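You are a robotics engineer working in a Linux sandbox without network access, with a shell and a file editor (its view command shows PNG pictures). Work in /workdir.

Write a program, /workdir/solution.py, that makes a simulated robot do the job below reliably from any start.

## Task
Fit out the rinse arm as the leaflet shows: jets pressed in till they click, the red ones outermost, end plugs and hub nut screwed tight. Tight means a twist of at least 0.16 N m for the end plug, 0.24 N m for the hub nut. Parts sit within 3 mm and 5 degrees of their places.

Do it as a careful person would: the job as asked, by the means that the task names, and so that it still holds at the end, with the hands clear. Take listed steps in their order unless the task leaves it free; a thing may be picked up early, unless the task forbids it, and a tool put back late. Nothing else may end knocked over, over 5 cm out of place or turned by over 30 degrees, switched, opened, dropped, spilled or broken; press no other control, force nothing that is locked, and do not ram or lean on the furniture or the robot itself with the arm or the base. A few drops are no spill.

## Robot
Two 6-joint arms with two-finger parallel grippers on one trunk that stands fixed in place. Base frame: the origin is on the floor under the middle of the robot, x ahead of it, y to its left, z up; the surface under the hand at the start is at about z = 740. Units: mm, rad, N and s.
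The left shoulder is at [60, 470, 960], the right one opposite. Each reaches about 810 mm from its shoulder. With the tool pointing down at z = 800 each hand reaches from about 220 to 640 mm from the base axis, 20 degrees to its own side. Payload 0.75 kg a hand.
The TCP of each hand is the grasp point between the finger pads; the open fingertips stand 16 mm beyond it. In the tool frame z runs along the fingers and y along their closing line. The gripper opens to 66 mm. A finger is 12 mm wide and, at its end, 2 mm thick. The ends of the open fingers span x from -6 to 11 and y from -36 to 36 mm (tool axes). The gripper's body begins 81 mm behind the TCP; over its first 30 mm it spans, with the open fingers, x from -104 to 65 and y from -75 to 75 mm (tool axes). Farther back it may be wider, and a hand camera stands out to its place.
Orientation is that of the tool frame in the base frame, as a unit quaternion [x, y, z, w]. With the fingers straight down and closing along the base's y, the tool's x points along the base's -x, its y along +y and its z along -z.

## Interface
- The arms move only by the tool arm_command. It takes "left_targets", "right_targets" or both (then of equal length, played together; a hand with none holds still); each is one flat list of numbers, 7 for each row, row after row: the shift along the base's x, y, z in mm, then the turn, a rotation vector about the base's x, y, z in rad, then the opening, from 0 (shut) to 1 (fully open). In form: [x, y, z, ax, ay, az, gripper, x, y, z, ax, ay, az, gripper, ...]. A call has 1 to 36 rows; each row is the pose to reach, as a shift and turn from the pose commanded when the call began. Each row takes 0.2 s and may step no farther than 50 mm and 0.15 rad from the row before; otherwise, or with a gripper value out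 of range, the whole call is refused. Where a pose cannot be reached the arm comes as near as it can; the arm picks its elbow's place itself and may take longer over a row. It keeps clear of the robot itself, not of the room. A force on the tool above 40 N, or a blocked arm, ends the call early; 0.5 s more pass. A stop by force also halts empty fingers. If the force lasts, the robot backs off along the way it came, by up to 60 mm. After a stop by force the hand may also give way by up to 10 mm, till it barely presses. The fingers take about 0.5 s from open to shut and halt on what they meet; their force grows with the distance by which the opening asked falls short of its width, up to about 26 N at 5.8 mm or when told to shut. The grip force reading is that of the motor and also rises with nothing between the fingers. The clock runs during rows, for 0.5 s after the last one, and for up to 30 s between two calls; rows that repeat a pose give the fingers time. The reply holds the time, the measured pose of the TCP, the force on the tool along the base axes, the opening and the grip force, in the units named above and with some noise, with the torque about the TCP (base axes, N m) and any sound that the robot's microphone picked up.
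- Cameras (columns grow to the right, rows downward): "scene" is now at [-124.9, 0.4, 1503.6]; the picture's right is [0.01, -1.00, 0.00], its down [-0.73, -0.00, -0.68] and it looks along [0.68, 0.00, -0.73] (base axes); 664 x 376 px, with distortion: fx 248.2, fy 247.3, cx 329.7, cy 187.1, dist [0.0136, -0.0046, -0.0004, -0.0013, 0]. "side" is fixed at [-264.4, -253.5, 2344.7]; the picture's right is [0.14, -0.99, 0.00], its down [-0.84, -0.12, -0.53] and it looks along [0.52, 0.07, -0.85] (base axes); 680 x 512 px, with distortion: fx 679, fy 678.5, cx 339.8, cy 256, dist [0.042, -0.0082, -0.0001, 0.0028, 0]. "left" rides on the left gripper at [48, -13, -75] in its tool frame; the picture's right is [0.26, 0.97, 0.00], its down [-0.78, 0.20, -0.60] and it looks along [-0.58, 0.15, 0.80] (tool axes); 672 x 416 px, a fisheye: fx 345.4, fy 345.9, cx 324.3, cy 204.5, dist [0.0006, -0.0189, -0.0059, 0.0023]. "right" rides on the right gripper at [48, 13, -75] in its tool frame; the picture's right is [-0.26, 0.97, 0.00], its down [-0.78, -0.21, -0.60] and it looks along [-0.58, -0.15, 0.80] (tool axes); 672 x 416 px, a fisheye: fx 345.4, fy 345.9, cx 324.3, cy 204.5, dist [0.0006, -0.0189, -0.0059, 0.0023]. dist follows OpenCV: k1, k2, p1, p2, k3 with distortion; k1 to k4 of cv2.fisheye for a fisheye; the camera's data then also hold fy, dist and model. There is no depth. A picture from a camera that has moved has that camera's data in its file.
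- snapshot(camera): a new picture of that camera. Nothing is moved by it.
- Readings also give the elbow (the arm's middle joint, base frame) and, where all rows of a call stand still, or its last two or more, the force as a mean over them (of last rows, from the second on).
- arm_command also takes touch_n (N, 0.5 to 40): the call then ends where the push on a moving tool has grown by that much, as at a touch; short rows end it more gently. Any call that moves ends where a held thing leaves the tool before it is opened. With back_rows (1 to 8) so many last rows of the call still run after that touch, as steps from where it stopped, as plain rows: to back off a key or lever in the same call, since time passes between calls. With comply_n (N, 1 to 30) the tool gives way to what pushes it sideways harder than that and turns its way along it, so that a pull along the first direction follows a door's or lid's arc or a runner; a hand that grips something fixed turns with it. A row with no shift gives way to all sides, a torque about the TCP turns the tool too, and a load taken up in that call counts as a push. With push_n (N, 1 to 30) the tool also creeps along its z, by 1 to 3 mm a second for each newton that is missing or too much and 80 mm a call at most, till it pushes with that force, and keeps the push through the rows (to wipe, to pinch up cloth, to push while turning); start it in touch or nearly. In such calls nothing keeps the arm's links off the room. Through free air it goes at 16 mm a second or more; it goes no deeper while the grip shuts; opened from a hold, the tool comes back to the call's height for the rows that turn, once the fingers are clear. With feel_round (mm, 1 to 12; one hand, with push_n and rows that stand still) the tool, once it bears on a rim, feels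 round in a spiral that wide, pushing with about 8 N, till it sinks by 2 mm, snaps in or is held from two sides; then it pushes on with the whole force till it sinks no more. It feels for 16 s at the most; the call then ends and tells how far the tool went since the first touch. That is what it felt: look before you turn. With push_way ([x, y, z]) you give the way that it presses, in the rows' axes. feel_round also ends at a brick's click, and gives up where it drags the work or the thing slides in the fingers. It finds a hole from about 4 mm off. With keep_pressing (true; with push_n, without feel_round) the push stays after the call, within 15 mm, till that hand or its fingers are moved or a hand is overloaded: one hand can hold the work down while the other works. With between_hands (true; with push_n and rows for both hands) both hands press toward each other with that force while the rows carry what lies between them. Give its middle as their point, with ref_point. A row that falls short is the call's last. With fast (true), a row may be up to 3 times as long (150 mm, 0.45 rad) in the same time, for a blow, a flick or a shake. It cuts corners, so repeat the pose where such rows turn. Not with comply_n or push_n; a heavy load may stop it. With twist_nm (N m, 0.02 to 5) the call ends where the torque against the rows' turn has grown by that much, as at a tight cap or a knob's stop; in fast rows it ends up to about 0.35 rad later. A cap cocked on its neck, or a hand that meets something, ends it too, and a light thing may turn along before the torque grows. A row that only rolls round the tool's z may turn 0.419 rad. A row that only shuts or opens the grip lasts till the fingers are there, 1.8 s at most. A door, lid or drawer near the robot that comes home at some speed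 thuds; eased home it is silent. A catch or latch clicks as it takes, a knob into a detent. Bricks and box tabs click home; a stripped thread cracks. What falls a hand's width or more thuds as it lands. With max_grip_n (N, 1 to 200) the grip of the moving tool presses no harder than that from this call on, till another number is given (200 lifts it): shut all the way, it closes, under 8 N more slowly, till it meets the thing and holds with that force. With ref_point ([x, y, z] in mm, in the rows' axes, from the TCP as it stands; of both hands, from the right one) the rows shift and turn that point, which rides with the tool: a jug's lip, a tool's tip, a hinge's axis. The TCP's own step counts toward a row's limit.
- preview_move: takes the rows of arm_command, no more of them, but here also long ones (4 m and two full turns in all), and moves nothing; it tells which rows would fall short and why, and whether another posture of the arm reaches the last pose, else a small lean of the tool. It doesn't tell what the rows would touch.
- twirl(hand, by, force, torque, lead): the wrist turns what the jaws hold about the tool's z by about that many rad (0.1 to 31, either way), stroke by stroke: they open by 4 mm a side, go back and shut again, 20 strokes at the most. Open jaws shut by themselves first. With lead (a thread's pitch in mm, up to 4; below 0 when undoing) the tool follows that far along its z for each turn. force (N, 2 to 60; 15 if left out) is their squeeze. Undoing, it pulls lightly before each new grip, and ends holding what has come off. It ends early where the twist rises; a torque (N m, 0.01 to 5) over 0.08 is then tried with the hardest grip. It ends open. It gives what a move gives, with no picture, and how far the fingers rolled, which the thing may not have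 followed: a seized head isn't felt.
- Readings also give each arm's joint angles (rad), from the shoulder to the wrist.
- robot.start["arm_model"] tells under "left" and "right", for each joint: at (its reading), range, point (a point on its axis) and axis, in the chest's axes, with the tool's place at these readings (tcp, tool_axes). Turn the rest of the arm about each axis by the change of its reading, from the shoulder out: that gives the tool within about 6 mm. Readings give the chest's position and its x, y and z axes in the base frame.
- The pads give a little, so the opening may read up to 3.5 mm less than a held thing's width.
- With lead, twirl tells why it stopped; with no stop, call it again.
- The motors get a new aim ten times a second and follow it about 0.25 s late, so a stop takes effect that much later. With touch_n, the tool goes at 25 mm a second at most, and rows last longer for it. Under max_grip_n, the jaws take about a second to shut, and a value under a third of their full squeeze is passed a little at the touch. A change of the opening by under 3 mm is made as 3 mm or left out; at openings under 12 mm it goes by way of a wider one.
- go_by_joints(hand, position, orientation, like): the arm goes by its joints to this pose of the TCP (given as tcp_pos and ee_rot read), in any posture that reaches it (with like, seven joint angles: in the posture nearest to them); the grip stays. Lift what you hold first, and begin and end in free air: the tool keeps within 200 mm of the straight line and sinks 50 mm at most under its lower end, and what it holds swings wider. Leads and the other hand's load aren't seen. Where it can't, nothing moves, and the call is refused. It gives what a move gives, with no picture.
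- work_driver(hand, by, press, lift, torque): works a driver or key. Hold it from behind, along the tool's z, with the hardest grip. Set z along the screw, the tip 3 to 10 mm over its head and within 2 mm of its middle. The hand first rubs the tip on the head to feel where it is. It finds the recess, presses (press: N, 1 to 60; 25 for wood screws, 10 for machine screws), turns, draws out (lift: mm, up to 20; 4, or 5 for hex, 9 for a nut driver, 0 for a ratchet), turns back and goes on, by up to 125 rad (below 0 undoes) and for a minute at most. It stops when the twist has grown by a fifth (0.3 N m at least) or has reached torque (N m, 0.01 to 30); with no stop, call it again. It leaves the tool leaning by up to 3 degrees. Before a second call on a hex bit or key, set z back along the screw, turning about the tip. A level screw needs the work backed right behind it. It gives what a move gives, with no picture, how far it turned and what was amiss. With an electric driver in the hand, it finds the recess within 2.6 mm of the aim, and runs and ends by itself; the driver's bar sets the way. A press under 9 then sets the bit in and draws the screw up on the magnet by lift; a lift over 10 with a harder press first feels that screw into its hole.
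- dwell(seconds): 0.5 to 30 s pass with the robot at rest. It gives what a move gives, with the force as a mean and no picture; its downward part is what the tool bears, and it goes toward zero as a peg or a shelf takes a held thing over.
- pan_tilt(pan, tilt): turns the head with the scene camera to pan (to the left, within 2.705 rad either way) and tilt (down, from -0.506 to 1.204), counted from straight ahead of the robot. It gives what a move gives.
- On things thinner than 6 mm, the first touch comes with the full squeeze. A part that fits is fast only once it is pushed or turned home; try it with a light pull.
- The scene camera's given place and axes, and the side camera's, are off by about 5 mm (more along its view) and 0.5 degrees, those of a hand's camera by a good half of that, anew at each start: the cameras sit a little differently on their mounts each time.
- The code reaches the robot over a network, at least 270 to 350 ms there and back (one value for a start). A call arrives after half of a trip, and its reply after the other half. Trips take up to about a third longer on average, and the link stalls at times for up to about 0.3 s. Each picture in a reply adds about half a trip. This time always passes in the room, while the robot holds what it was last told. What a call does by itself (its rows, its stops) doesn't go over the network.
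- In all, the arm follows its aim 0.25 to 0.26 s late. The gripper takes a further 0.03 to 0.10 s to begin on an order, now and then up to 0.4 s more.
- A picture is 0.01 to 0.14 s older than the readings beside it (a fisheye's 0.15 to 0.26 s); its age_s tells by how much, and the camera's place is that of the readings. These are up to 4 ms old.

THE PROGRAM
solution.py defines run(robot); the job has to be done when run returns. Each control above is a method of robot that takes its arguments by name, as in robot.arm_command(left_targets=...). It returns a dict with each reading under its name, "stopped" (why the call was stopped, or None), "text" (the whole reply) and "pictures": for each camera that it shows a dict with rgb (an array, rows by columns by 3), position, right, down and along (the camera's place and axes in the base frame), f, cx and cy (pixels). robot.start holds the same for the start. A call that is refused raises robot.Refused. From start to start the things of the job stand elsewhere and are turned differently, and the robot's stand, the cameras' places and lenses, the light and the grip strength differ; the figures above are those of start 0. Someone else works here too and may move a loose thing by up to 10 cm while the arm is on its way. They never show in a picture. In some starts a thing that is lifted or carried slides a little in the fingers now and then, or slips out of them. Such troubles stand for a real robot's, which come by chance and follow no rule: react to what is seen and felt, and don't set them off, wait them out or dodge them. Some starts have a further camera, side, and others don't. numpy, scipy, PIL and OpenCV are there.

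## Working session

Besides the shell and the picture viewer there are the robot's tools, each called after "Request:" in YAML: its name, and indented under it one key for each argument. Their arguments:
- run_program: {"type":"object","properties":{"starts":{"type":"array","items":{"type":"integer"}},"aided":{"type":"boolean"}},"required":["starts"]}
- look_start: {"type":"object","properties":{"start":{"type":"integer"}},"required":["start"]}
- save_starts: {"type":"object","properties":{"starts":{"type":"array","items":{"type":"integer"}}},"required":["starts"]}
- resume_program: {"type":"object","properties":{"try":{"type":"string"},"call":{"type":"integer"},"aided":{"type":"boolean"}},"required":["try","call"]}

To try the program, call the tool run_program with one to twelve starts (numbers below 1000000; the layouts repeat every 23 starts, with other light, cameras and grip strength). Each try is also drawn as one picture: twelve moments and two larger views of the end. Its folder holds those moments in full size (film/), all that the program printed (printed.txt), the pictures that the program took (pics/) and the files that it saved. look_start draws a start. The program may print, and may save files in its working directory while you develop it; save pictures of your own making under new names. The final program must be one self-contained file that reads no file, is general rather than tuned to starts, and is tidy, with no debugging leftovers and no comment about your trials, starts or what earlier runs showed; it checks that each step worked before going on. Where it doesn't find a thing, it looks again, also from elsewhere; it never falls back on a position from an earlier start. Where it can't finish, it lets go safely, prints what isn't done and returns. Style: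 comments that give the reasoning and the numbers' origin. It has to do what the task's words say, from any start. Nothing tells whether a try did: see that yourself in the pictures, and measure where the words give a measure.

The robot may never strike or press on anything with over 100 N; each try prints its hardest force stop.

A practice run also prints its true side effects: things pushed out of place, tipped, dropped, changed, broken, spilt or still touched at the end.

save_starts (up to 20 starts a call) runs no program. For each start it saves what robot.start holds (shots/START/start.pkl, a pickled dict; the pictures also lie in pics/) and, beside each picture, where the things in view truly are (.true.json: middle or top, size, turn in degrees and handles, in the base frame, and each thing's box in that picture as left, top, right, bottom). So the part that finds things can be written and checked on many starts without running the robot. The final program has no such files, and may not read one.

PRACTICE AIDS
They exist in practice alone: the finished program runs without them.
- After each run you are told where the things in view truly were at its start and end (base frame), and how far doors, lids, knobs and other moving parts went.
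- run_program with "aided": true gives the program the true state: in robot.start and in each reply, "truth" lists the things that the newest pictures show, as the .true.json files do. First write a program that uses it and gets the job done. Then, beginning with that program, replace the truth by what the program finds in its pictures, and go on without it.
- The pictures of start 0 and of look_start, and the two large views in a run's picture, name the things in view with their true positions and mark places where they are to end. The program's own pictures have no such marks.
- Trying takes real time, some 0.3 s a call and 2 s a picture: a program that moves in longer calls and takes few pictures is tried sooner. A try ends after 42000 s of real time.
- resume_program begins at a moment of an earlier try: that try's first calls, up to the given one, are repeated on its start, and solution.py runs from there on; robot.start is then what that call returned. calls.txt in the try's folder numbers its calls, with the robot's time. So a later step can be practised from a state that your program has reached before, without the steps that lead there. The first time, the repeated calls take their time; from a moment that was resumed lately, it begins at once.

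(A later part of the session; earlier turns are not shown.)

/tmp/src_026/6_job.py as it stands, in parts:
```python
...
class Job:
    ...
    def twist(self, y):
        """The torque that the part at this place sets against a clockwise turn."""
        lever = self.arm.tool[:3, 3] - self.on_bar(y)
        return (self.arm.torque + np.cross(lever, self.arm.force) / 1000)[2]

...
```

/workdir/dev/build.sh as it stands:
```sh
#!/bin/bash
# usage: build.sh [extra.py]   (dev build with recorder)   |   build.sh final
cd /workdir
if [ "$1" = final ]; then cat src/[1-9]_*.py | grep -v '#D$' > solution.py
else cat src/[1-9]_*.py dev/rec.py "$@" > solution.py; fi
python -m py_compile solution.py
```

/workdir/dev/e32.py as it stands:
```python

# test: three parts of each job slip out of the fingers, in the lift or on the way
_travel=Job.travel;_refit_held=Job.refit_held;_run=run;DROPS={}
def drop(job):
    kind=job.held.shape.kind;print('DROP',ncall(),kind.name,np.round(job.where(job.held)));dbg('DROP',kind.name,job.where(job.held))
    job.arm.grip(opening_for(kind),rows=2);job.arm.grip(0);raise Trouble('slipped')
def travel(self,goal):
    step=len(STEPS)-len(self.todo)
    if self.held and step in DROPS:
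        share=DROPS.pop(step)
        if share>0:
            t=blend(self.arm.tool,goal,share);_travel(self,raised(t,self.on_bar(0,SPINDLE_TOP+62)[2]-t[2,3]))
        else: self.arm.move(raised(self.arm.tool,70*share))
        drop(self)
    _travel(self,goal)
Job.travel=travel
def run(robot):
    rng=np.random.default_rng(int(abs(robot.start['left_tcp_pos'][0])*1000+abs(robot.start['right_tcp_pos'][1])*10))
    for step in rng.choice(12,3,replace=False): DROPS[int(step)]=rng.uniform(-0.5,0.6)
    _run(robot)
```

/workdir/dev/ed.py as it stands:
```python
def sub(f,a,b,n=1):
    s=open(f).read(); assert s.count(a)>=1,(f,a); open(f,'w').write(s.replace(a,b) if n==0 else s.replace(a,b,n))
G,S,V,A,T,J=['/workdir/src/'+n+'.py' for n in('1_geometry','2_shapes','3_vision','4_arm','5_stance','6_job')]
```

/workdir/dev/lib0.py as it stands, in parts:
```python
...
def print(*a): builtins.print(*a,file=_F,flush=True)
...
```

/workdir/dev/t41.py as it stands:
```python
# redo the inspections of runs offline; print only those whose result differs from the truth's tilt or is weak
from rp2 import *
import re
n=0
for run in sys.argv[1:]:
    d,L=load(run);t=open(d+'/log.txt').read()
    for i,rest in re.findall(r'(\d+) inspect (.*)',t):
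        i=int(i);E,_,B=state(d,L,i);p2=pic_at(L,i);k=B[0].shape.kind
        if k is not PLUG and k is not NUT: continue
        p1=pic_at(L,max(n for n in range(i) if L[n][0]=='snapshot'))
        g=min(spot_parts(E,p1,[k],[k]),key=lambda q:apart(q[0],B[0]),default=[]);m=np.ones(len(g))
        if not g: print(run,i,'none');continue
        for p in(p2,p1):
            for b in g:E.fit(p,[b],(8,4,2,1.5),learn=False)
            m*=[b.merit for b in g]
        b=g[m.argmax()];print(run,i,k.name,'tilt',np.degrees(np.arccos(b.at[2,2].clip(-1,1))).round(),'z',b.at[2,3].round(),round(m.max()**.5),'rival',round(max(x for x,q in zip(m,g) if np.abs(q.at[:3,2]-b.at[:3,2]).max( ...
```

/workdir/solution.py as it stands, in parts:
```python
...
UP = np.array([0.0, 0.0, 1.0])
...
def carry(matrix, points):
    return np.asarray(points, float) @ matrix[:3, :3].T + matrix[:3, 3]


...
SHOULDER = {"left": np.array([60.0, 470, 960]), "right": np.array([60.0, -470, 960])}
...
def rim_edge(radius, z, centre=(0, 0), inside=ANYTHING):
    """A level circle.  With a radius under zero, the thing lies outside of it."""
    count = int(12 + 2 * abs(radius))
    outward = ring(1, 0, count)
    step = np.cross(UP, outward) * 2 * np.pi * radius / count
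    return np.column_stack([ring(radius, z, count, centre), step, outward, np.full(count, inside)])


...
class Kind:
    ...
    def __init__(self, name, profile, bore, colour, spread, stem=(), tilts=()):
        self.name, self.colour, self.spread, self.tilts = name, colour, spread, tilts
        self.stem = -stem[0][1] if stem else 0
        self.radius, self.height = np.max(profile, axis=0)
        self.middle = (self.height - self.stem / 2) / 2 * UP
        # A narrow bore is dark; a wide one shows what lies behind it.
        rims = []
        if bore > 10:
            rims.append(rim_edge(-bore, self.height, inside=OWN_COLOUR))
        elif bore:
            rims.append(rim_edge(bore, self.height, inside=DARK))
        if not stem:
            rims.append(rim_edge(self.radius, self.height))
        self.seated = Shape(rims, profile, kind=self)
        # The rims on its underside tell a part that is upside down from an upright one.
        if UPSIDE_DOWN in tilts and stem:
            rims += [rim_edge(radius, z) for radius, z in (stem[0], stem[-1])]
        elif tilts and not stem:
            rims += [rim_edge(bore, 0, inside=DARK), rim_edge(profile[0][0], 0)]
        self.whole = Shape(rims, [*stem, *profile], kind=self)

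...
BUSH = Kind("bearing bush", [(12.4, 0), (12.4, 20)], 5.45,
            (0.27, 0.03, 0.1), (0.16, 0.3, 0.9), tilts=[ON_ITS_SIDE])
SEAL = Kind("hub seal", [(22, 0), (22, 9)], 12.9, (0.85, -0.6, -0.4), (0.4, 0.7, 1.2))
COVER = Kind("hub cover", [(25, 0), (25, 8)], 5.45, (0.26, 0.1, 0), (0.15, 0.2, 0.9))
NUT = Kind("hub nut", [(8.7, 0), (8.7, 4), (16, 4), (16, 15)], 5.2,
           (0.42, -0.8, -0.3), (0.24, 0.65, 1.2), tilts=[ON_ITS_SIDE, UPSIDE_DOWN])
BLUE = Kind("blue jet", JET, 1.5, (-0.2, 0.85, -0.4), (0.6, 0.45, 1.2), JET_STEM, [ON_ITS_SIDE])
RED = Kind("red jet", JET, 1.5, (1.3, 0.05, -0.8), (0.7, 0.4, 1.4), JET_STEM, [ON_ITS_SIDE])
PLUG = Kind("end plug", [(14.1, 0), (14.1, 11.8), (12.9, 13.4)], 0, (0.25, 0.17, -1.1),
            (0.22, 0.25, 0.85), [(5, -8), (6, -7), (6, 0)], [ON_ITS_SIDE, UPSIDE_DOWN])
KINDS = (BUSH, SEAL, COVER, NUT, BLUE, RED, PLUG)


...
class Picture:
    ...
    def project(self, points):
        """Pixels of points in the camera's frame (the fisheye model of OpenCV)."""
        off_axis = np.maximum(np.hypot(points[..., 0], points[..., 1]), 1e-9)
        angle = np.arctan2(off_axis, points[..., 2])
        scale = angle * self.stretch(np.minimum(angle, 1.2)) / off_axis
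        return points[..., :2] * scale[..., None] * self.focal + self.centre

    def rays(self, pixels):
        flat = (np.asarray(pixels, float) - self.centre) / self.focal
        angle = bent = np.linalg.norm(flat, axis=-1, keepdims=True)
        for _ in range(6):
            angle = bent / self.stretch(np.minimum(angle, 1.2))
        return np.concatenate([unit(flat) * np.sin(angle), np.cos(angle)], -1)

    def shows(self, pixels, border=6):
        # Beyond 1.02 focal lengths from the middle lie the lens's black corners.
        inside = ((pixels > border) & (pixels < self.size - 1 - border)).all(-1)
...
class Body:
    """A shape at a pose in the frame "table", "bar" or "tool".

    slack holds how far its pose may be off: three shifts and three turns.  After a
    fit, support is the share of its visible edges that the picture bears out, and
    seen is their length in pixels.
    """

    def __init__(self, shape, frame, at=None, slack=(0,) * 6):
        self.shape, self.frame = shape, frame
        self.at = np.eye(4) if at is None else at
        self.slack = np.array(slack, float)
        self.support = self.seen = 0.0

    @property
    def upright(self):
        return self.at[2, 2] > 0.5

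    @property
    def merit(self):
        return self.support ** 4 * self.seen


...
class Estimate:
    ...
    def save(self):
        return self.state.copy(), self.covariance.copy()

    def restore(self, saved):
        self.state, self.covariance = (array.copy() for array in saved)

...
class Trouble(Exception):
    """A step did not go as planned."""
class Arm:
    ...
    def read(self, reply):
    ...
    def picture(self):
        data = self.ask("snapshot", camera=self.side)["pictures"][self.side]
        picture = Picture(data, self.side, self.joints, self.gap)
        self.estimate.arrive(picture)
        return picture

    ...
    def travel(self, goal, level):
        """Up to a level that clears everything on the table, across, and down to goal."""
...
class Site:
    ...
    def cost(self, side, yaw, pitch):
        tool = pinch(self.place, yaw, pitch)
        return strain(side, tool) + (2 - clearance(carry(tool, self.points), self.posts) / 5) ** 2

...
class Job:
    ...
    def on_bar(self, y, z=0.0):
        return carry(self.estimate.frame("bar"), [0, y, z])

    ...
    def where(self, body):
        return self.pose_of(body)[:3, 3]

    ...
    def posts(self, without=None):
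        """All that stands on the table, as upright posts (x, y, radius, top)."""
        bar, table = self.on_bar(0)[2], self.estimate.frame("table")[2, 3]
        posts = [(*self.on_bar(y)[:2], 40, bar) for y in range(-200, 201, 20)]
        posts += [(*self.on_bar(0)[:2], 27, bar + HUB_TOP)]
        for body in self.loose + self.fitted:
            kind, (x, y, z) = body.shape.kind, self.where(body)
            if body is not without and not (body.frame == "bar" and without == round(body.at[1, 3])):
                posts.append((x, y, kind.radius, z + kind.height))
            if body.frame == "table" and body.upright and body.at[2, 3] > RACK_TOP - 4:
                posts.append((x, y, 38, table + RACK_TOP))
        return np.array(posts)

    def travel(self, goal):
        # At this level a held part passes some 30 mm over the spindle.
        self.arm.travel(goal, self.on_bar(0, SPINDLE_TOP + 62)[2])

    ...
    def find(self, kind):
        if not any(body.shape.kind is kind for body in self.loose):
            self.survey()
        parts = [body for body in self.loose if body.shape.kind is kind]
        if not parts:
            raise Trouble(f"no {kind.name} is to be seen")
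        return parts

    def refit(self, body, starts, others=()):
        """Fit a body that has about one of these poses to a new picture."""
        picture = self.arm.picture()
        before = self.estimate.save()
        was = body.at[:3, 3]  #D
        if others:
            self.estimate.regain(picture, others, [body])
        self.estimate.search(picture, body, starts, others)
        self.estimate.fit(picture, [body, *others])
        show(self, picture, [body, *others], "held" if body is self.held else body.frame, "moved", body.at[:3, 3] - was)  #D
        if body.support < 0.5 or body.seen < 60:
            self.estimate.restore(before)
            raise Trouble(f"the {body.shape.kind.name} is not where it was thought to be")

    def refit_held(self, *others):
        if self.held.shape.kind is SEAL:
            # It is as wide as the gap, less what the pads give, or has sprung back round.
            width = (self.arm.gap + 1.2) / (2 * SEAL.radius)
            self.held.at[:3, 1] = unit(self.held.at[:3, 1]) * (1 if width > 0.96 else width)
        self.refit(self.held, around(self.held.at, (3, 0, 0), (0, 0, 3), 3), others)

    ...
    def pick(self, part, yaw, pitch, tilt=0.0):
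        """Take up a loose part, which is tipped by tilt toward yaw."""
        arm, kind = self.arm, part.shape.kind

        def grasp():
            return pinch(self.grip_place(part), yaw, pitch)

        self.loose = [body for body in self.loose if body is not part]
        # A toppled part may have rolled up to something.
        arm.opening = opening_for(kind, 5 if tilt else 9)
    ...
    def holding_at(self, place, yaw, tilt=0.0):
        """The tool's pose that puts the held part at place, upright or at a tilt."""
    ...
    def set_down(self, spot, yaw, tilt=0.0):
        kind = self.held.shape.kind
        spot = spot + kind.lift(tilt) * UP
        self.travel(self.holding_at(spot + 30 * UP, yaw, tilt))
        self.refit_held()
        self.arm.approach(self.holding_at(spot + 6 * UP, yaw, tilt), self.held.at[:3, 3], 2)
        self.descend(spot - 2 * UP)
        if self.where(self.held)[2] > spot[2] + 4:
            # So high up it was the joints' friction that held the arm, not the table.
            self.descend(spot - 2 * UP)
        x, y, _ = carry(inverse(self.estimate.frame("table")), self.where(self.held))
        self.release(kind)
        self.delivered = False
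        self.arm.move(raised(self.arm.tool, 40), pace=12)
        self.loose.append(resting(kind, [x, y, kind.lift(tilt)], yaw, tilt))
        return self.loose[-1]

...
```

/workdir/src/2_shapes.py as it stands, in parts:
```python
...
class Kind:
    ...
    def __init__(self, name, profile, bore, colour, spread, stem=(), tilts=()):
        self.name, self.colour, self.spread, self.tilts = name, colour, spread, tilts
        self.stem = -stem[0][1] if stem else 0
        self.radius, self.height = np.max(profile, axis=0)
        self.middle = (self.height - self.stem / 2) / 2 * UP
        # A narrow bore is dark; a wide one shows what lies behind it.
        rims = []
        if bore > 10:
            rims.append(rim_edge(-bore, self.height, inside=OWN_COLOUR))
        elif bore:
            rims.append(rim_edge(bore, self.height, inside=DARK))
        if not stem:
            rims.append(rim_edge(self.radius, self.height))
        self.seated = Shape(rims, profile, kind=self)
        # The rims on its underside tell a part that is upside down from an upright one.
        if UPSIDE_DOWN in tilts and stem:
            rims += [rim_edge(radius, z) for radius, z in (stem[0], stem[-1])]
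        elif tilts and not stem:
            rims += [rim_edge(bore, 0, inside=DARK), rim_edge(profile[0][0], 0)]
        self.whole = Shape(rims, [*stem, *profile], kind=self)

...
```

```bash
cd /workdir/dev; for v in 'stem[-1:]' 'stem[:1]' 'stem[1:2]'; do cp ../src/2_shapes.py /tmp/keep.py; python - "$v" <<'EOF'
from ed import *
import sys
sub(S,'(stem[0], stem[-1])',sys.argv[1])
EOF
./build.sh dev/e32.py; echo "== $v"; python t41.py 046_start7 046_start13 045_start16 2>&1 | grep ' 913 \| 1187 \| 1210 \| 889 \| 1175 ' | cut -c1-110; cp /tmp/keep.py ../src/2_shapes.py; done
```

```text
== stem[-1:]
046_start7 913 end plug tilt 180.0 z 15.0 193 rival 14 | true tilt  180
046_start7 1187 end plug tilt 0.0 z 17.0 193 rival 124 | true tilt  0 s
046_start13 1210 end plug tilt 180.0 z 30.0 212 rival 168 | true tilt  180
045_start16 889 end plug tilt 0.0 z 17.0 220 rival 131 | true tilt  0 s
045_start16 1175 end plug tilt 0.0 z 17.0 228 rival 127 | true tilt  0 s
== stem[:1]
046_start7 913 end plug tilt 180.0 z 15.0 100 rival 14 | true tilt  180
046_start7 1187 end plug tilt 0.0 z 17.0 193 rival 97 | true tilt  0 s
046_start13 1210 end plug tilt 0.0 z 17.0 168 rival 139 | true tilt  180
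045_start16 889 end plug tilt 0.0 z 17.0 220 rival 110 | true tilt  0 s
045_start16 1175 end plug tilt 0.0 z 17.0 228 rival 100 | true tilt  0 s
== stem[1:2]
046_start7 913 end plug tilt 180.0 z 15.0 136 rival 14 | true tilt  180
046_start7 1187 end plug tilt 0.0 z 17.0 193 rival 84 | true tilt  0 s
046_start13 1210 end plug tilt 0.0 z 17.0 168 rival 142 | true tilt  180
045_start16 889 end plug tilt 0.0 z 17.0 220 rival 100 | true tilt  0 s
045_start16 1175 end plug tilt 0.0 z 17.0 228 rival 90 | true tilt  0 s
```

```bash
cd /workdir/dev; python - <<'EOF'
from ed import *
sub(S,'rims += [rim_edge(radius, z) for radius, z in (stem[0], stem[-1])]','rims.append(rim_edge(*stem[-1]))')
EOF
./build.sh final; cd ..; awk 'length>100{print FILENAME": "FNR": "length}' solution.py; python -m pyflakes solution.py 2>&1 | head; python - <<'EOF'
import ast,re,collections
s=open('/workdir/solution.py').read();t=ast.parse(s)
names=[n.name for n in ast.walk(t) if isinstance(n,(ast.FunctionDef,ast.ClassDef))]+[x.id for n in t.body if isinstance(n,ast.Assign) for y in n.targets for x in ast.walk(y) if isinstance(x,ast.Name)]
print('used once:',[n for n in names if len(re.findall(r'\b'+n+r'\b',s))<2])
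EOF
awk 'length>100{print FNR": "$0}' solution.py; sed -n '/    def inspect/,/    # -- Fitting/p' solution.py; head -12 solution.py
```

```text
solution.py: 547: 101
solution.py: 1180: 101
solution.py: 1487: 109
solution.py: 1509: 103
solution.py: 1555: 101
python3.13: No module named pyflakes
used once: ['KINDS']
547:                 ((picture.project(carry(frames[body.frame] @ at, points)) - pixels) * normals).sum(1)
1180:             if body is not without and not (body.frame == "bar" and without == round(body.at[1, 3])):
1487:                     cost = source.cost(side, yaw + roll, slight) + target.cost(side, take_yaw + roll, slight)
1509:         part = min(self.find(kind), key=lambda body: np.linalg.norm(self.where(body) - SHOULDER[side]))
1555:             stroke = [self.holding_at(self.on_bar(y, way.rest), angle) for angle in yaw - way.stroke]
    def inspect(self, part):
        """See how a part rests after a fall.  Only its true pose fits views from two sides."""
        kind, side = part.shape.kind, nearer_side(self.where(part))

        def look(body, aside):
            middle = carry(self.pose_of(body), kind.middle)
            leans = [tool_axes(bearing(side, middle) + aside, pitch) for pitch in PITCHES[1:]]
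            self.travel(min((pose(middle - 60 * axes[:, 2], axes) for axes in leans),
                            key=lambda tool: strain(side, tool)))
            return self.arm.picture()

        self.loose.remove(part)
        self.use(side)
        self.arm.opening = FULL_OPENING
        first = look(part, -0.6)
        patches = spot_parts(self.estimate, first, [kind], [kind])
        guesses = [*min(patches, key=lambda poses: apart(poses[0], part), default=[]), part]
        merits = np.ones(len(guesses))
        for picture in (look(guesses[0], 0.6), first):
            for guess in guesses:
                self.estimate.fit(picture, [guess], (8, 4, 2, 1.5), learn=False)
            merits *= [guess.merit for guess in guesses]
        part = guesses[merits.argmax()]
        # Even behind a rack, a true pose is borne out along 0.55 of some 150 px in each view.
        if merits.max() < (0.55 ** 4 * 150) ** 2:
            raise Trouble(f"the {kind.name} is not where it was thought to be")
        self.loose.append(part)
        return part

    def turn_over(self, part):
        """Give a toppled part a quarter turn toward upright.

        The hand takes it from its top's side, leaning as far forward as the camera
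        allows, and puts it down leaning back.  Where it cannot, it only moves the part,
        to lie the way round that allows this.
        """
        kind, (x, y, z) = part.shape.kind, self.pose_of(part)[:3, 2]
        tilt, yaws = -ON_ITS_SIDE, [np.arctan2(-y, -x)]
        if z < -0.5:
            tilt, yaws = -UPSIDE_DOWN, np.radians(np.arange(0, 360, 10))
        source, plans = Site(self.grip_place(part), opening_for(kind, 5), self.posts(part)), []
        slight, steep = PITCHES[[0, -1]]
        for side, spot in product(SHOULDER, self.free_spots(kind.radius + 15)[:30:3]):
            target = self.site(kind, spot, without=part)
            put_cost, put_yaw = target.best_yaw(side, steep - ON_ITS_SIDE)
            take_cost, take_yaw = target.best_yaw(side, steep)
            for yaw in yaws:
                plans.append((source.cost(side, yaw, steep) + put_cost, side,
                              (yaw, steep, tilt), (spot, put_yaw, tilt + ON_ITS_SIDE)))
                for roll, lie in ((0, tilt), (np.pi, -tilt)):
                    cost = source.cost(side, yaw + roll, slight) + target.cost(side, take_yaw + roll, slight)
                    plans.append((2 + cost + take_cost + put_cost, side,
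                                  (yaw + roll, slight, lie), (spot, take_yaw + roll, lie)))
        cost, side, take, put = min(plans, key=lambda plan: plan[0], default=(np.inf,) * 4)
        if cost > 2 * FEASIBLE:
            raise Trouble(f"the fallen {kind.name} is out of reach")
        self.use(side)
        self.pick(part, *take)
        return self.set_down(*put)

    def stand_up(self, part):
        # From upside down it takes two quarter turns, each after a move at worst.
        for _ in range(5):
            part = self.inspect(part)
            if part.upright:
                return part
            part = self.turn_over(part)
        raise Trouble(f"the {part.shape.kind.name} does not stand up")

    def fetch(self, kind, y):
        """Pick the nearest part of this kind with the arm that can fit it."""
        side = nearer_side(self.on_bar(y))
        part = min(self.find(kind), key=lambda body: np.linalg.norm(self.where(body) - SHOULDER[side]))
        if kind in self.fallen:
            part = self.stand_up(part)
        seat = self.seat_site(kind, y)
        stance = Stance(side, [self.site(kind, self.where(part), without=part), seat])
        if stance.cost > FEASIBLE:
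            part = self.hand_over(part, side, seat)
            stance = Stance(side, [self.site(kind, self.where(part), without=part), seat])
        self.use(side)
        self.pick(part, stance.yaws[0], stance.pitch)

    # -- Fitting --------------------------------------------------------------
from contextlib import suppress
from itertools import product

import cv2
import numpy as np
from numpy.linalg import inv as inverse
from scipy import ndimage
from scipy.spatial import ConvexHull
from scipy.spatial.transform import Rotation

# ----------------------------------------------------------------------------
# Poses (4 x 4 matrices, mm) and the arms' kinematics
```

```bash
cd /workdir/dev; cat > ed48.py <<'EOF'
from ed import *
sub(G,'from contextlib import suppress\n','''"""Fit out a dishwasher's rinse arm in the leaflet's order.

The bush, seal and cover go onto the spindle and the hub nut is screwed down on them.
Then the blue and the red jets are pressed in and the end plugs screwed in.

The holes leave about 1 mm of play, while the arms' readings are off by several.  So
everything is measured with the hand cameras, by fitting known shapes to the edges in
their pictures, and a Kalman filter learns the arms' errors from the same fits.  Each
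step is checked by sight, by the click or by the twist.  After trouble the hand is
freed, the table is looked over again, and a part that has fallen over is stood up.
"""

from contextlib import suppress
''')
sub(S,'KINDS = (BUSH, SEAL, COVER, NUT, BLUE, RED, PLUG)\n','KINDS = (BUSH, SEAL, COVER, NUT, BLUE, RED, PLUG)  #D\n')
sub(V,'''            return np.concatenate([
                ((picture.project(carry(frames[body.frame] @ at, points)) - pixels) * normals).sum(1)
                for body, at, (points, pixels, normals, _) in zip(bodies, poses, matches)])
''','''            return np.concatenate([
                (picture.project(carry(frames[body.frame] @ at, points)) - pixels) * normals
                for body, at, (points, pixels, normals, _) in zip(bodies, poses, matches)]).sum(1)
''')
sub(J,'''        """All that stands on the table, as upright posts (x, y, radius, top)."""''','''        """All that stands on the table, as upright posts (x, y, radius, top).

        without is a loose part or a place along the bar that is to be left out.  The
        posts under the bar and under racked parts are wide enough for cradle and rack.
        """''')
sub(J,'''            if body is not without and not (body.frame == "bar" and without == round(body.at[1, 3])):
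''','''            if without != (round(body.at[1, 3]) if body.frame == "bar" else body):
''')
sub(J,'''                    cost = source.cost(side, yaw + roll, slight) + target.cost(side, take_yaw + roll, slight)
                    plans.append((2 + cost + take_cost + put_cost, side,
''','''                    cost = source.cost(side, yaw + roll, slight)
                    cost += target.cost(side, take_yaw + roll, slight)
                    # The quarter turn is still to come; a surcharge keeps it from being put off.
                    plans.append((cost + take_cost + put_cost + 2, side,
''')
sub(J,'''        part = min(self.find(kind), key=lambda body: np.linalg.norm(self.where(body) - SHOULDER[side]))
''','''        part = min(self.find(kind),
                   key=lambda body: np.linalg.norm(self.where(body) - SHOULDER[side]))
''')
sub(J,'''            stroke = [self.holding_at(self.on_bar(y, way.rest), angle) for angle in yaw - way.stroke]
''','''            # A first stroke under a light push makes the thread bite before the grip opens.
            stroke = [self.holding_at(self.on_bar(y, way.rest), yaw - by) for by in way.stroke]
''')
sub(J,'''        before = self.estimate.save()
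        was = body.at[:3, 3]  #D
''','''        before, thought = self.estimate.save(), body.at
        was = body.at[:3, 3]  #D
''')
sub(J,'''            self.estimate.restore(before)
            raise Trouble(f"the {body.shape.kind.name} is not where''','''            self.estimate.restore(before)
            body.at = thought
            raise Trouble(f"the {body.shape.kind.name} is not where''')
sub(J,'''        self.travel(self.holding_at(spot + 30 * UP, yaw, tilt))
        self.refit_held()
''','''        self.travel(self.holding_at(spot + 30 * UP, yaw, tilt))
        # The table is found by touch, so a part that can't be made out is set down as well.
        with suppress(Trouble):
            self.refit_held()
''')
sub(V,'''    @property
    def merit(self):
''','''    @property
    def merit(self):
        """Ranks rival fits: a close view counts for more, and a poor fit for much less."""
''')
sub(J,'''        """Take up a loose part''','''        """Take up a loose part''')
EOF
python ed48.py; ./build.sh final; cd ..; awk 'length>100{print FNR": "length}' solution.py; grep -n '^$' -A1 solution.py | grep -B1 '^[0-9]*-# ------' | head -0; python - <<'EOF'
import re
s=open('/workdir/solution.py').read();L=s.split('\n')
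# two blank lines before top-level defs/classes/section heads
for i,l in enumerate(L):
    if (l.startswith(('def ','class ')) or (l.startswith('# ---') and L[i+1].startswith('# ') and not L[i+1].startswith('# ---'))) and i>2:
        j=i-1;n=0
        while L[j]=='': n+=1;j-=1
        if n!=2 and not L[j].startswith('#'): print(i+1,n,l[:50])
print(len(L), re.findall(r'(?i)trial|start \d|earlier run|debug|dbg|TODO\b(?<!todo)',s)[:5])
EOF
sed -n '/^class Job/,/def calibrate/p' solution.py | head -70
```

```text
23 1 # ------------------------------------------------
1760 []
class Job:
    def __init__(self, robot):
        self.estimate = Estimate()
        self.arms = {side: Arm(robot, self.estimate, side) for side in SHOULDER}
        self.arm = self.arms["left"]
        self.todo, self.trouble = list(STEPS), None
        self.loose, self.fitted, self.held = [], [], None
        self.overviews, self.calibrated = [], False
        self.delivered = False  # whether this step's part may be on its place
        self.fallen = set()  # the kinds of which a part may have fallen over

    # -- Places ---------------------------------------------------------------

    def on_bar(self, y, z=0.0):
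        return carry(self.estimate.frame("bar"), [0, y, z])

    def pose_of(self, body):
        frame = self.arm.tool if body.frame == "tool" else self.estimate.frame(body.frame)
        return frame @ body.at

    def where(self, body):
        return self.pose_of(body)[:3, 3]

    def bar_bodies(self, *covered):
        filled = [round(body.at[1, 3]) for body in self.fitted] + list(covered)
        return [Body(bar_shape(filled), "bar"), *self.fitted]

    def posts(self, without=None):
        """All that stands on the table, as upright posts (x, y, radius, top).

        without is a loose part or a place along the bar that is to be left out.  The
        posts under the bar and under racked parts are wide enough for cradle and rack.
        """
        bar, table = self.on_bar(0)[2], self.estimate.frame("table")[2, 3]
        posts = [(*self.on_bar(y)[:2], 40, bar) for y in range(-200, 201, 20)]
        posts += [(*self.on_bar(0)[:2], 27, bar + HUB_TOP)]
        for body in self.loose + self.fitted:
            kind, (x, y, z) = body.shape.kind, self.where(body)
            if without != (round(body.at[1, 3]) if body.frame == "bar" else body):
                posts.append((x, y, kind.radius, z + kind.height))
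            if body.frame == "table" and body.upright and body.at[2, 3] > RACK_TOP - 4:
                posts.append((x, y, 38, table + RACK_TOP))
        return np.array(posts)

    def travel(self, goal):
        # At this level a held part passes some 30 mm over the spindle.
        self.arm.travel(goal, self.on_bar(0, SPINDLE_TOP + 62)[2])

    def park(self):
        self.travel(pose(SHOULDER[self.arm.side] + (270, 0, 0), tool_axes(0, 0)))

    def use(self, side):
        """Only one arm is over the work at a time."""
        if side != self.arm.side:
            self.park()
            self.arm = self.arms[side]

    # -- Finding things -------------------------------------------------------

    def calibrate(self):
```

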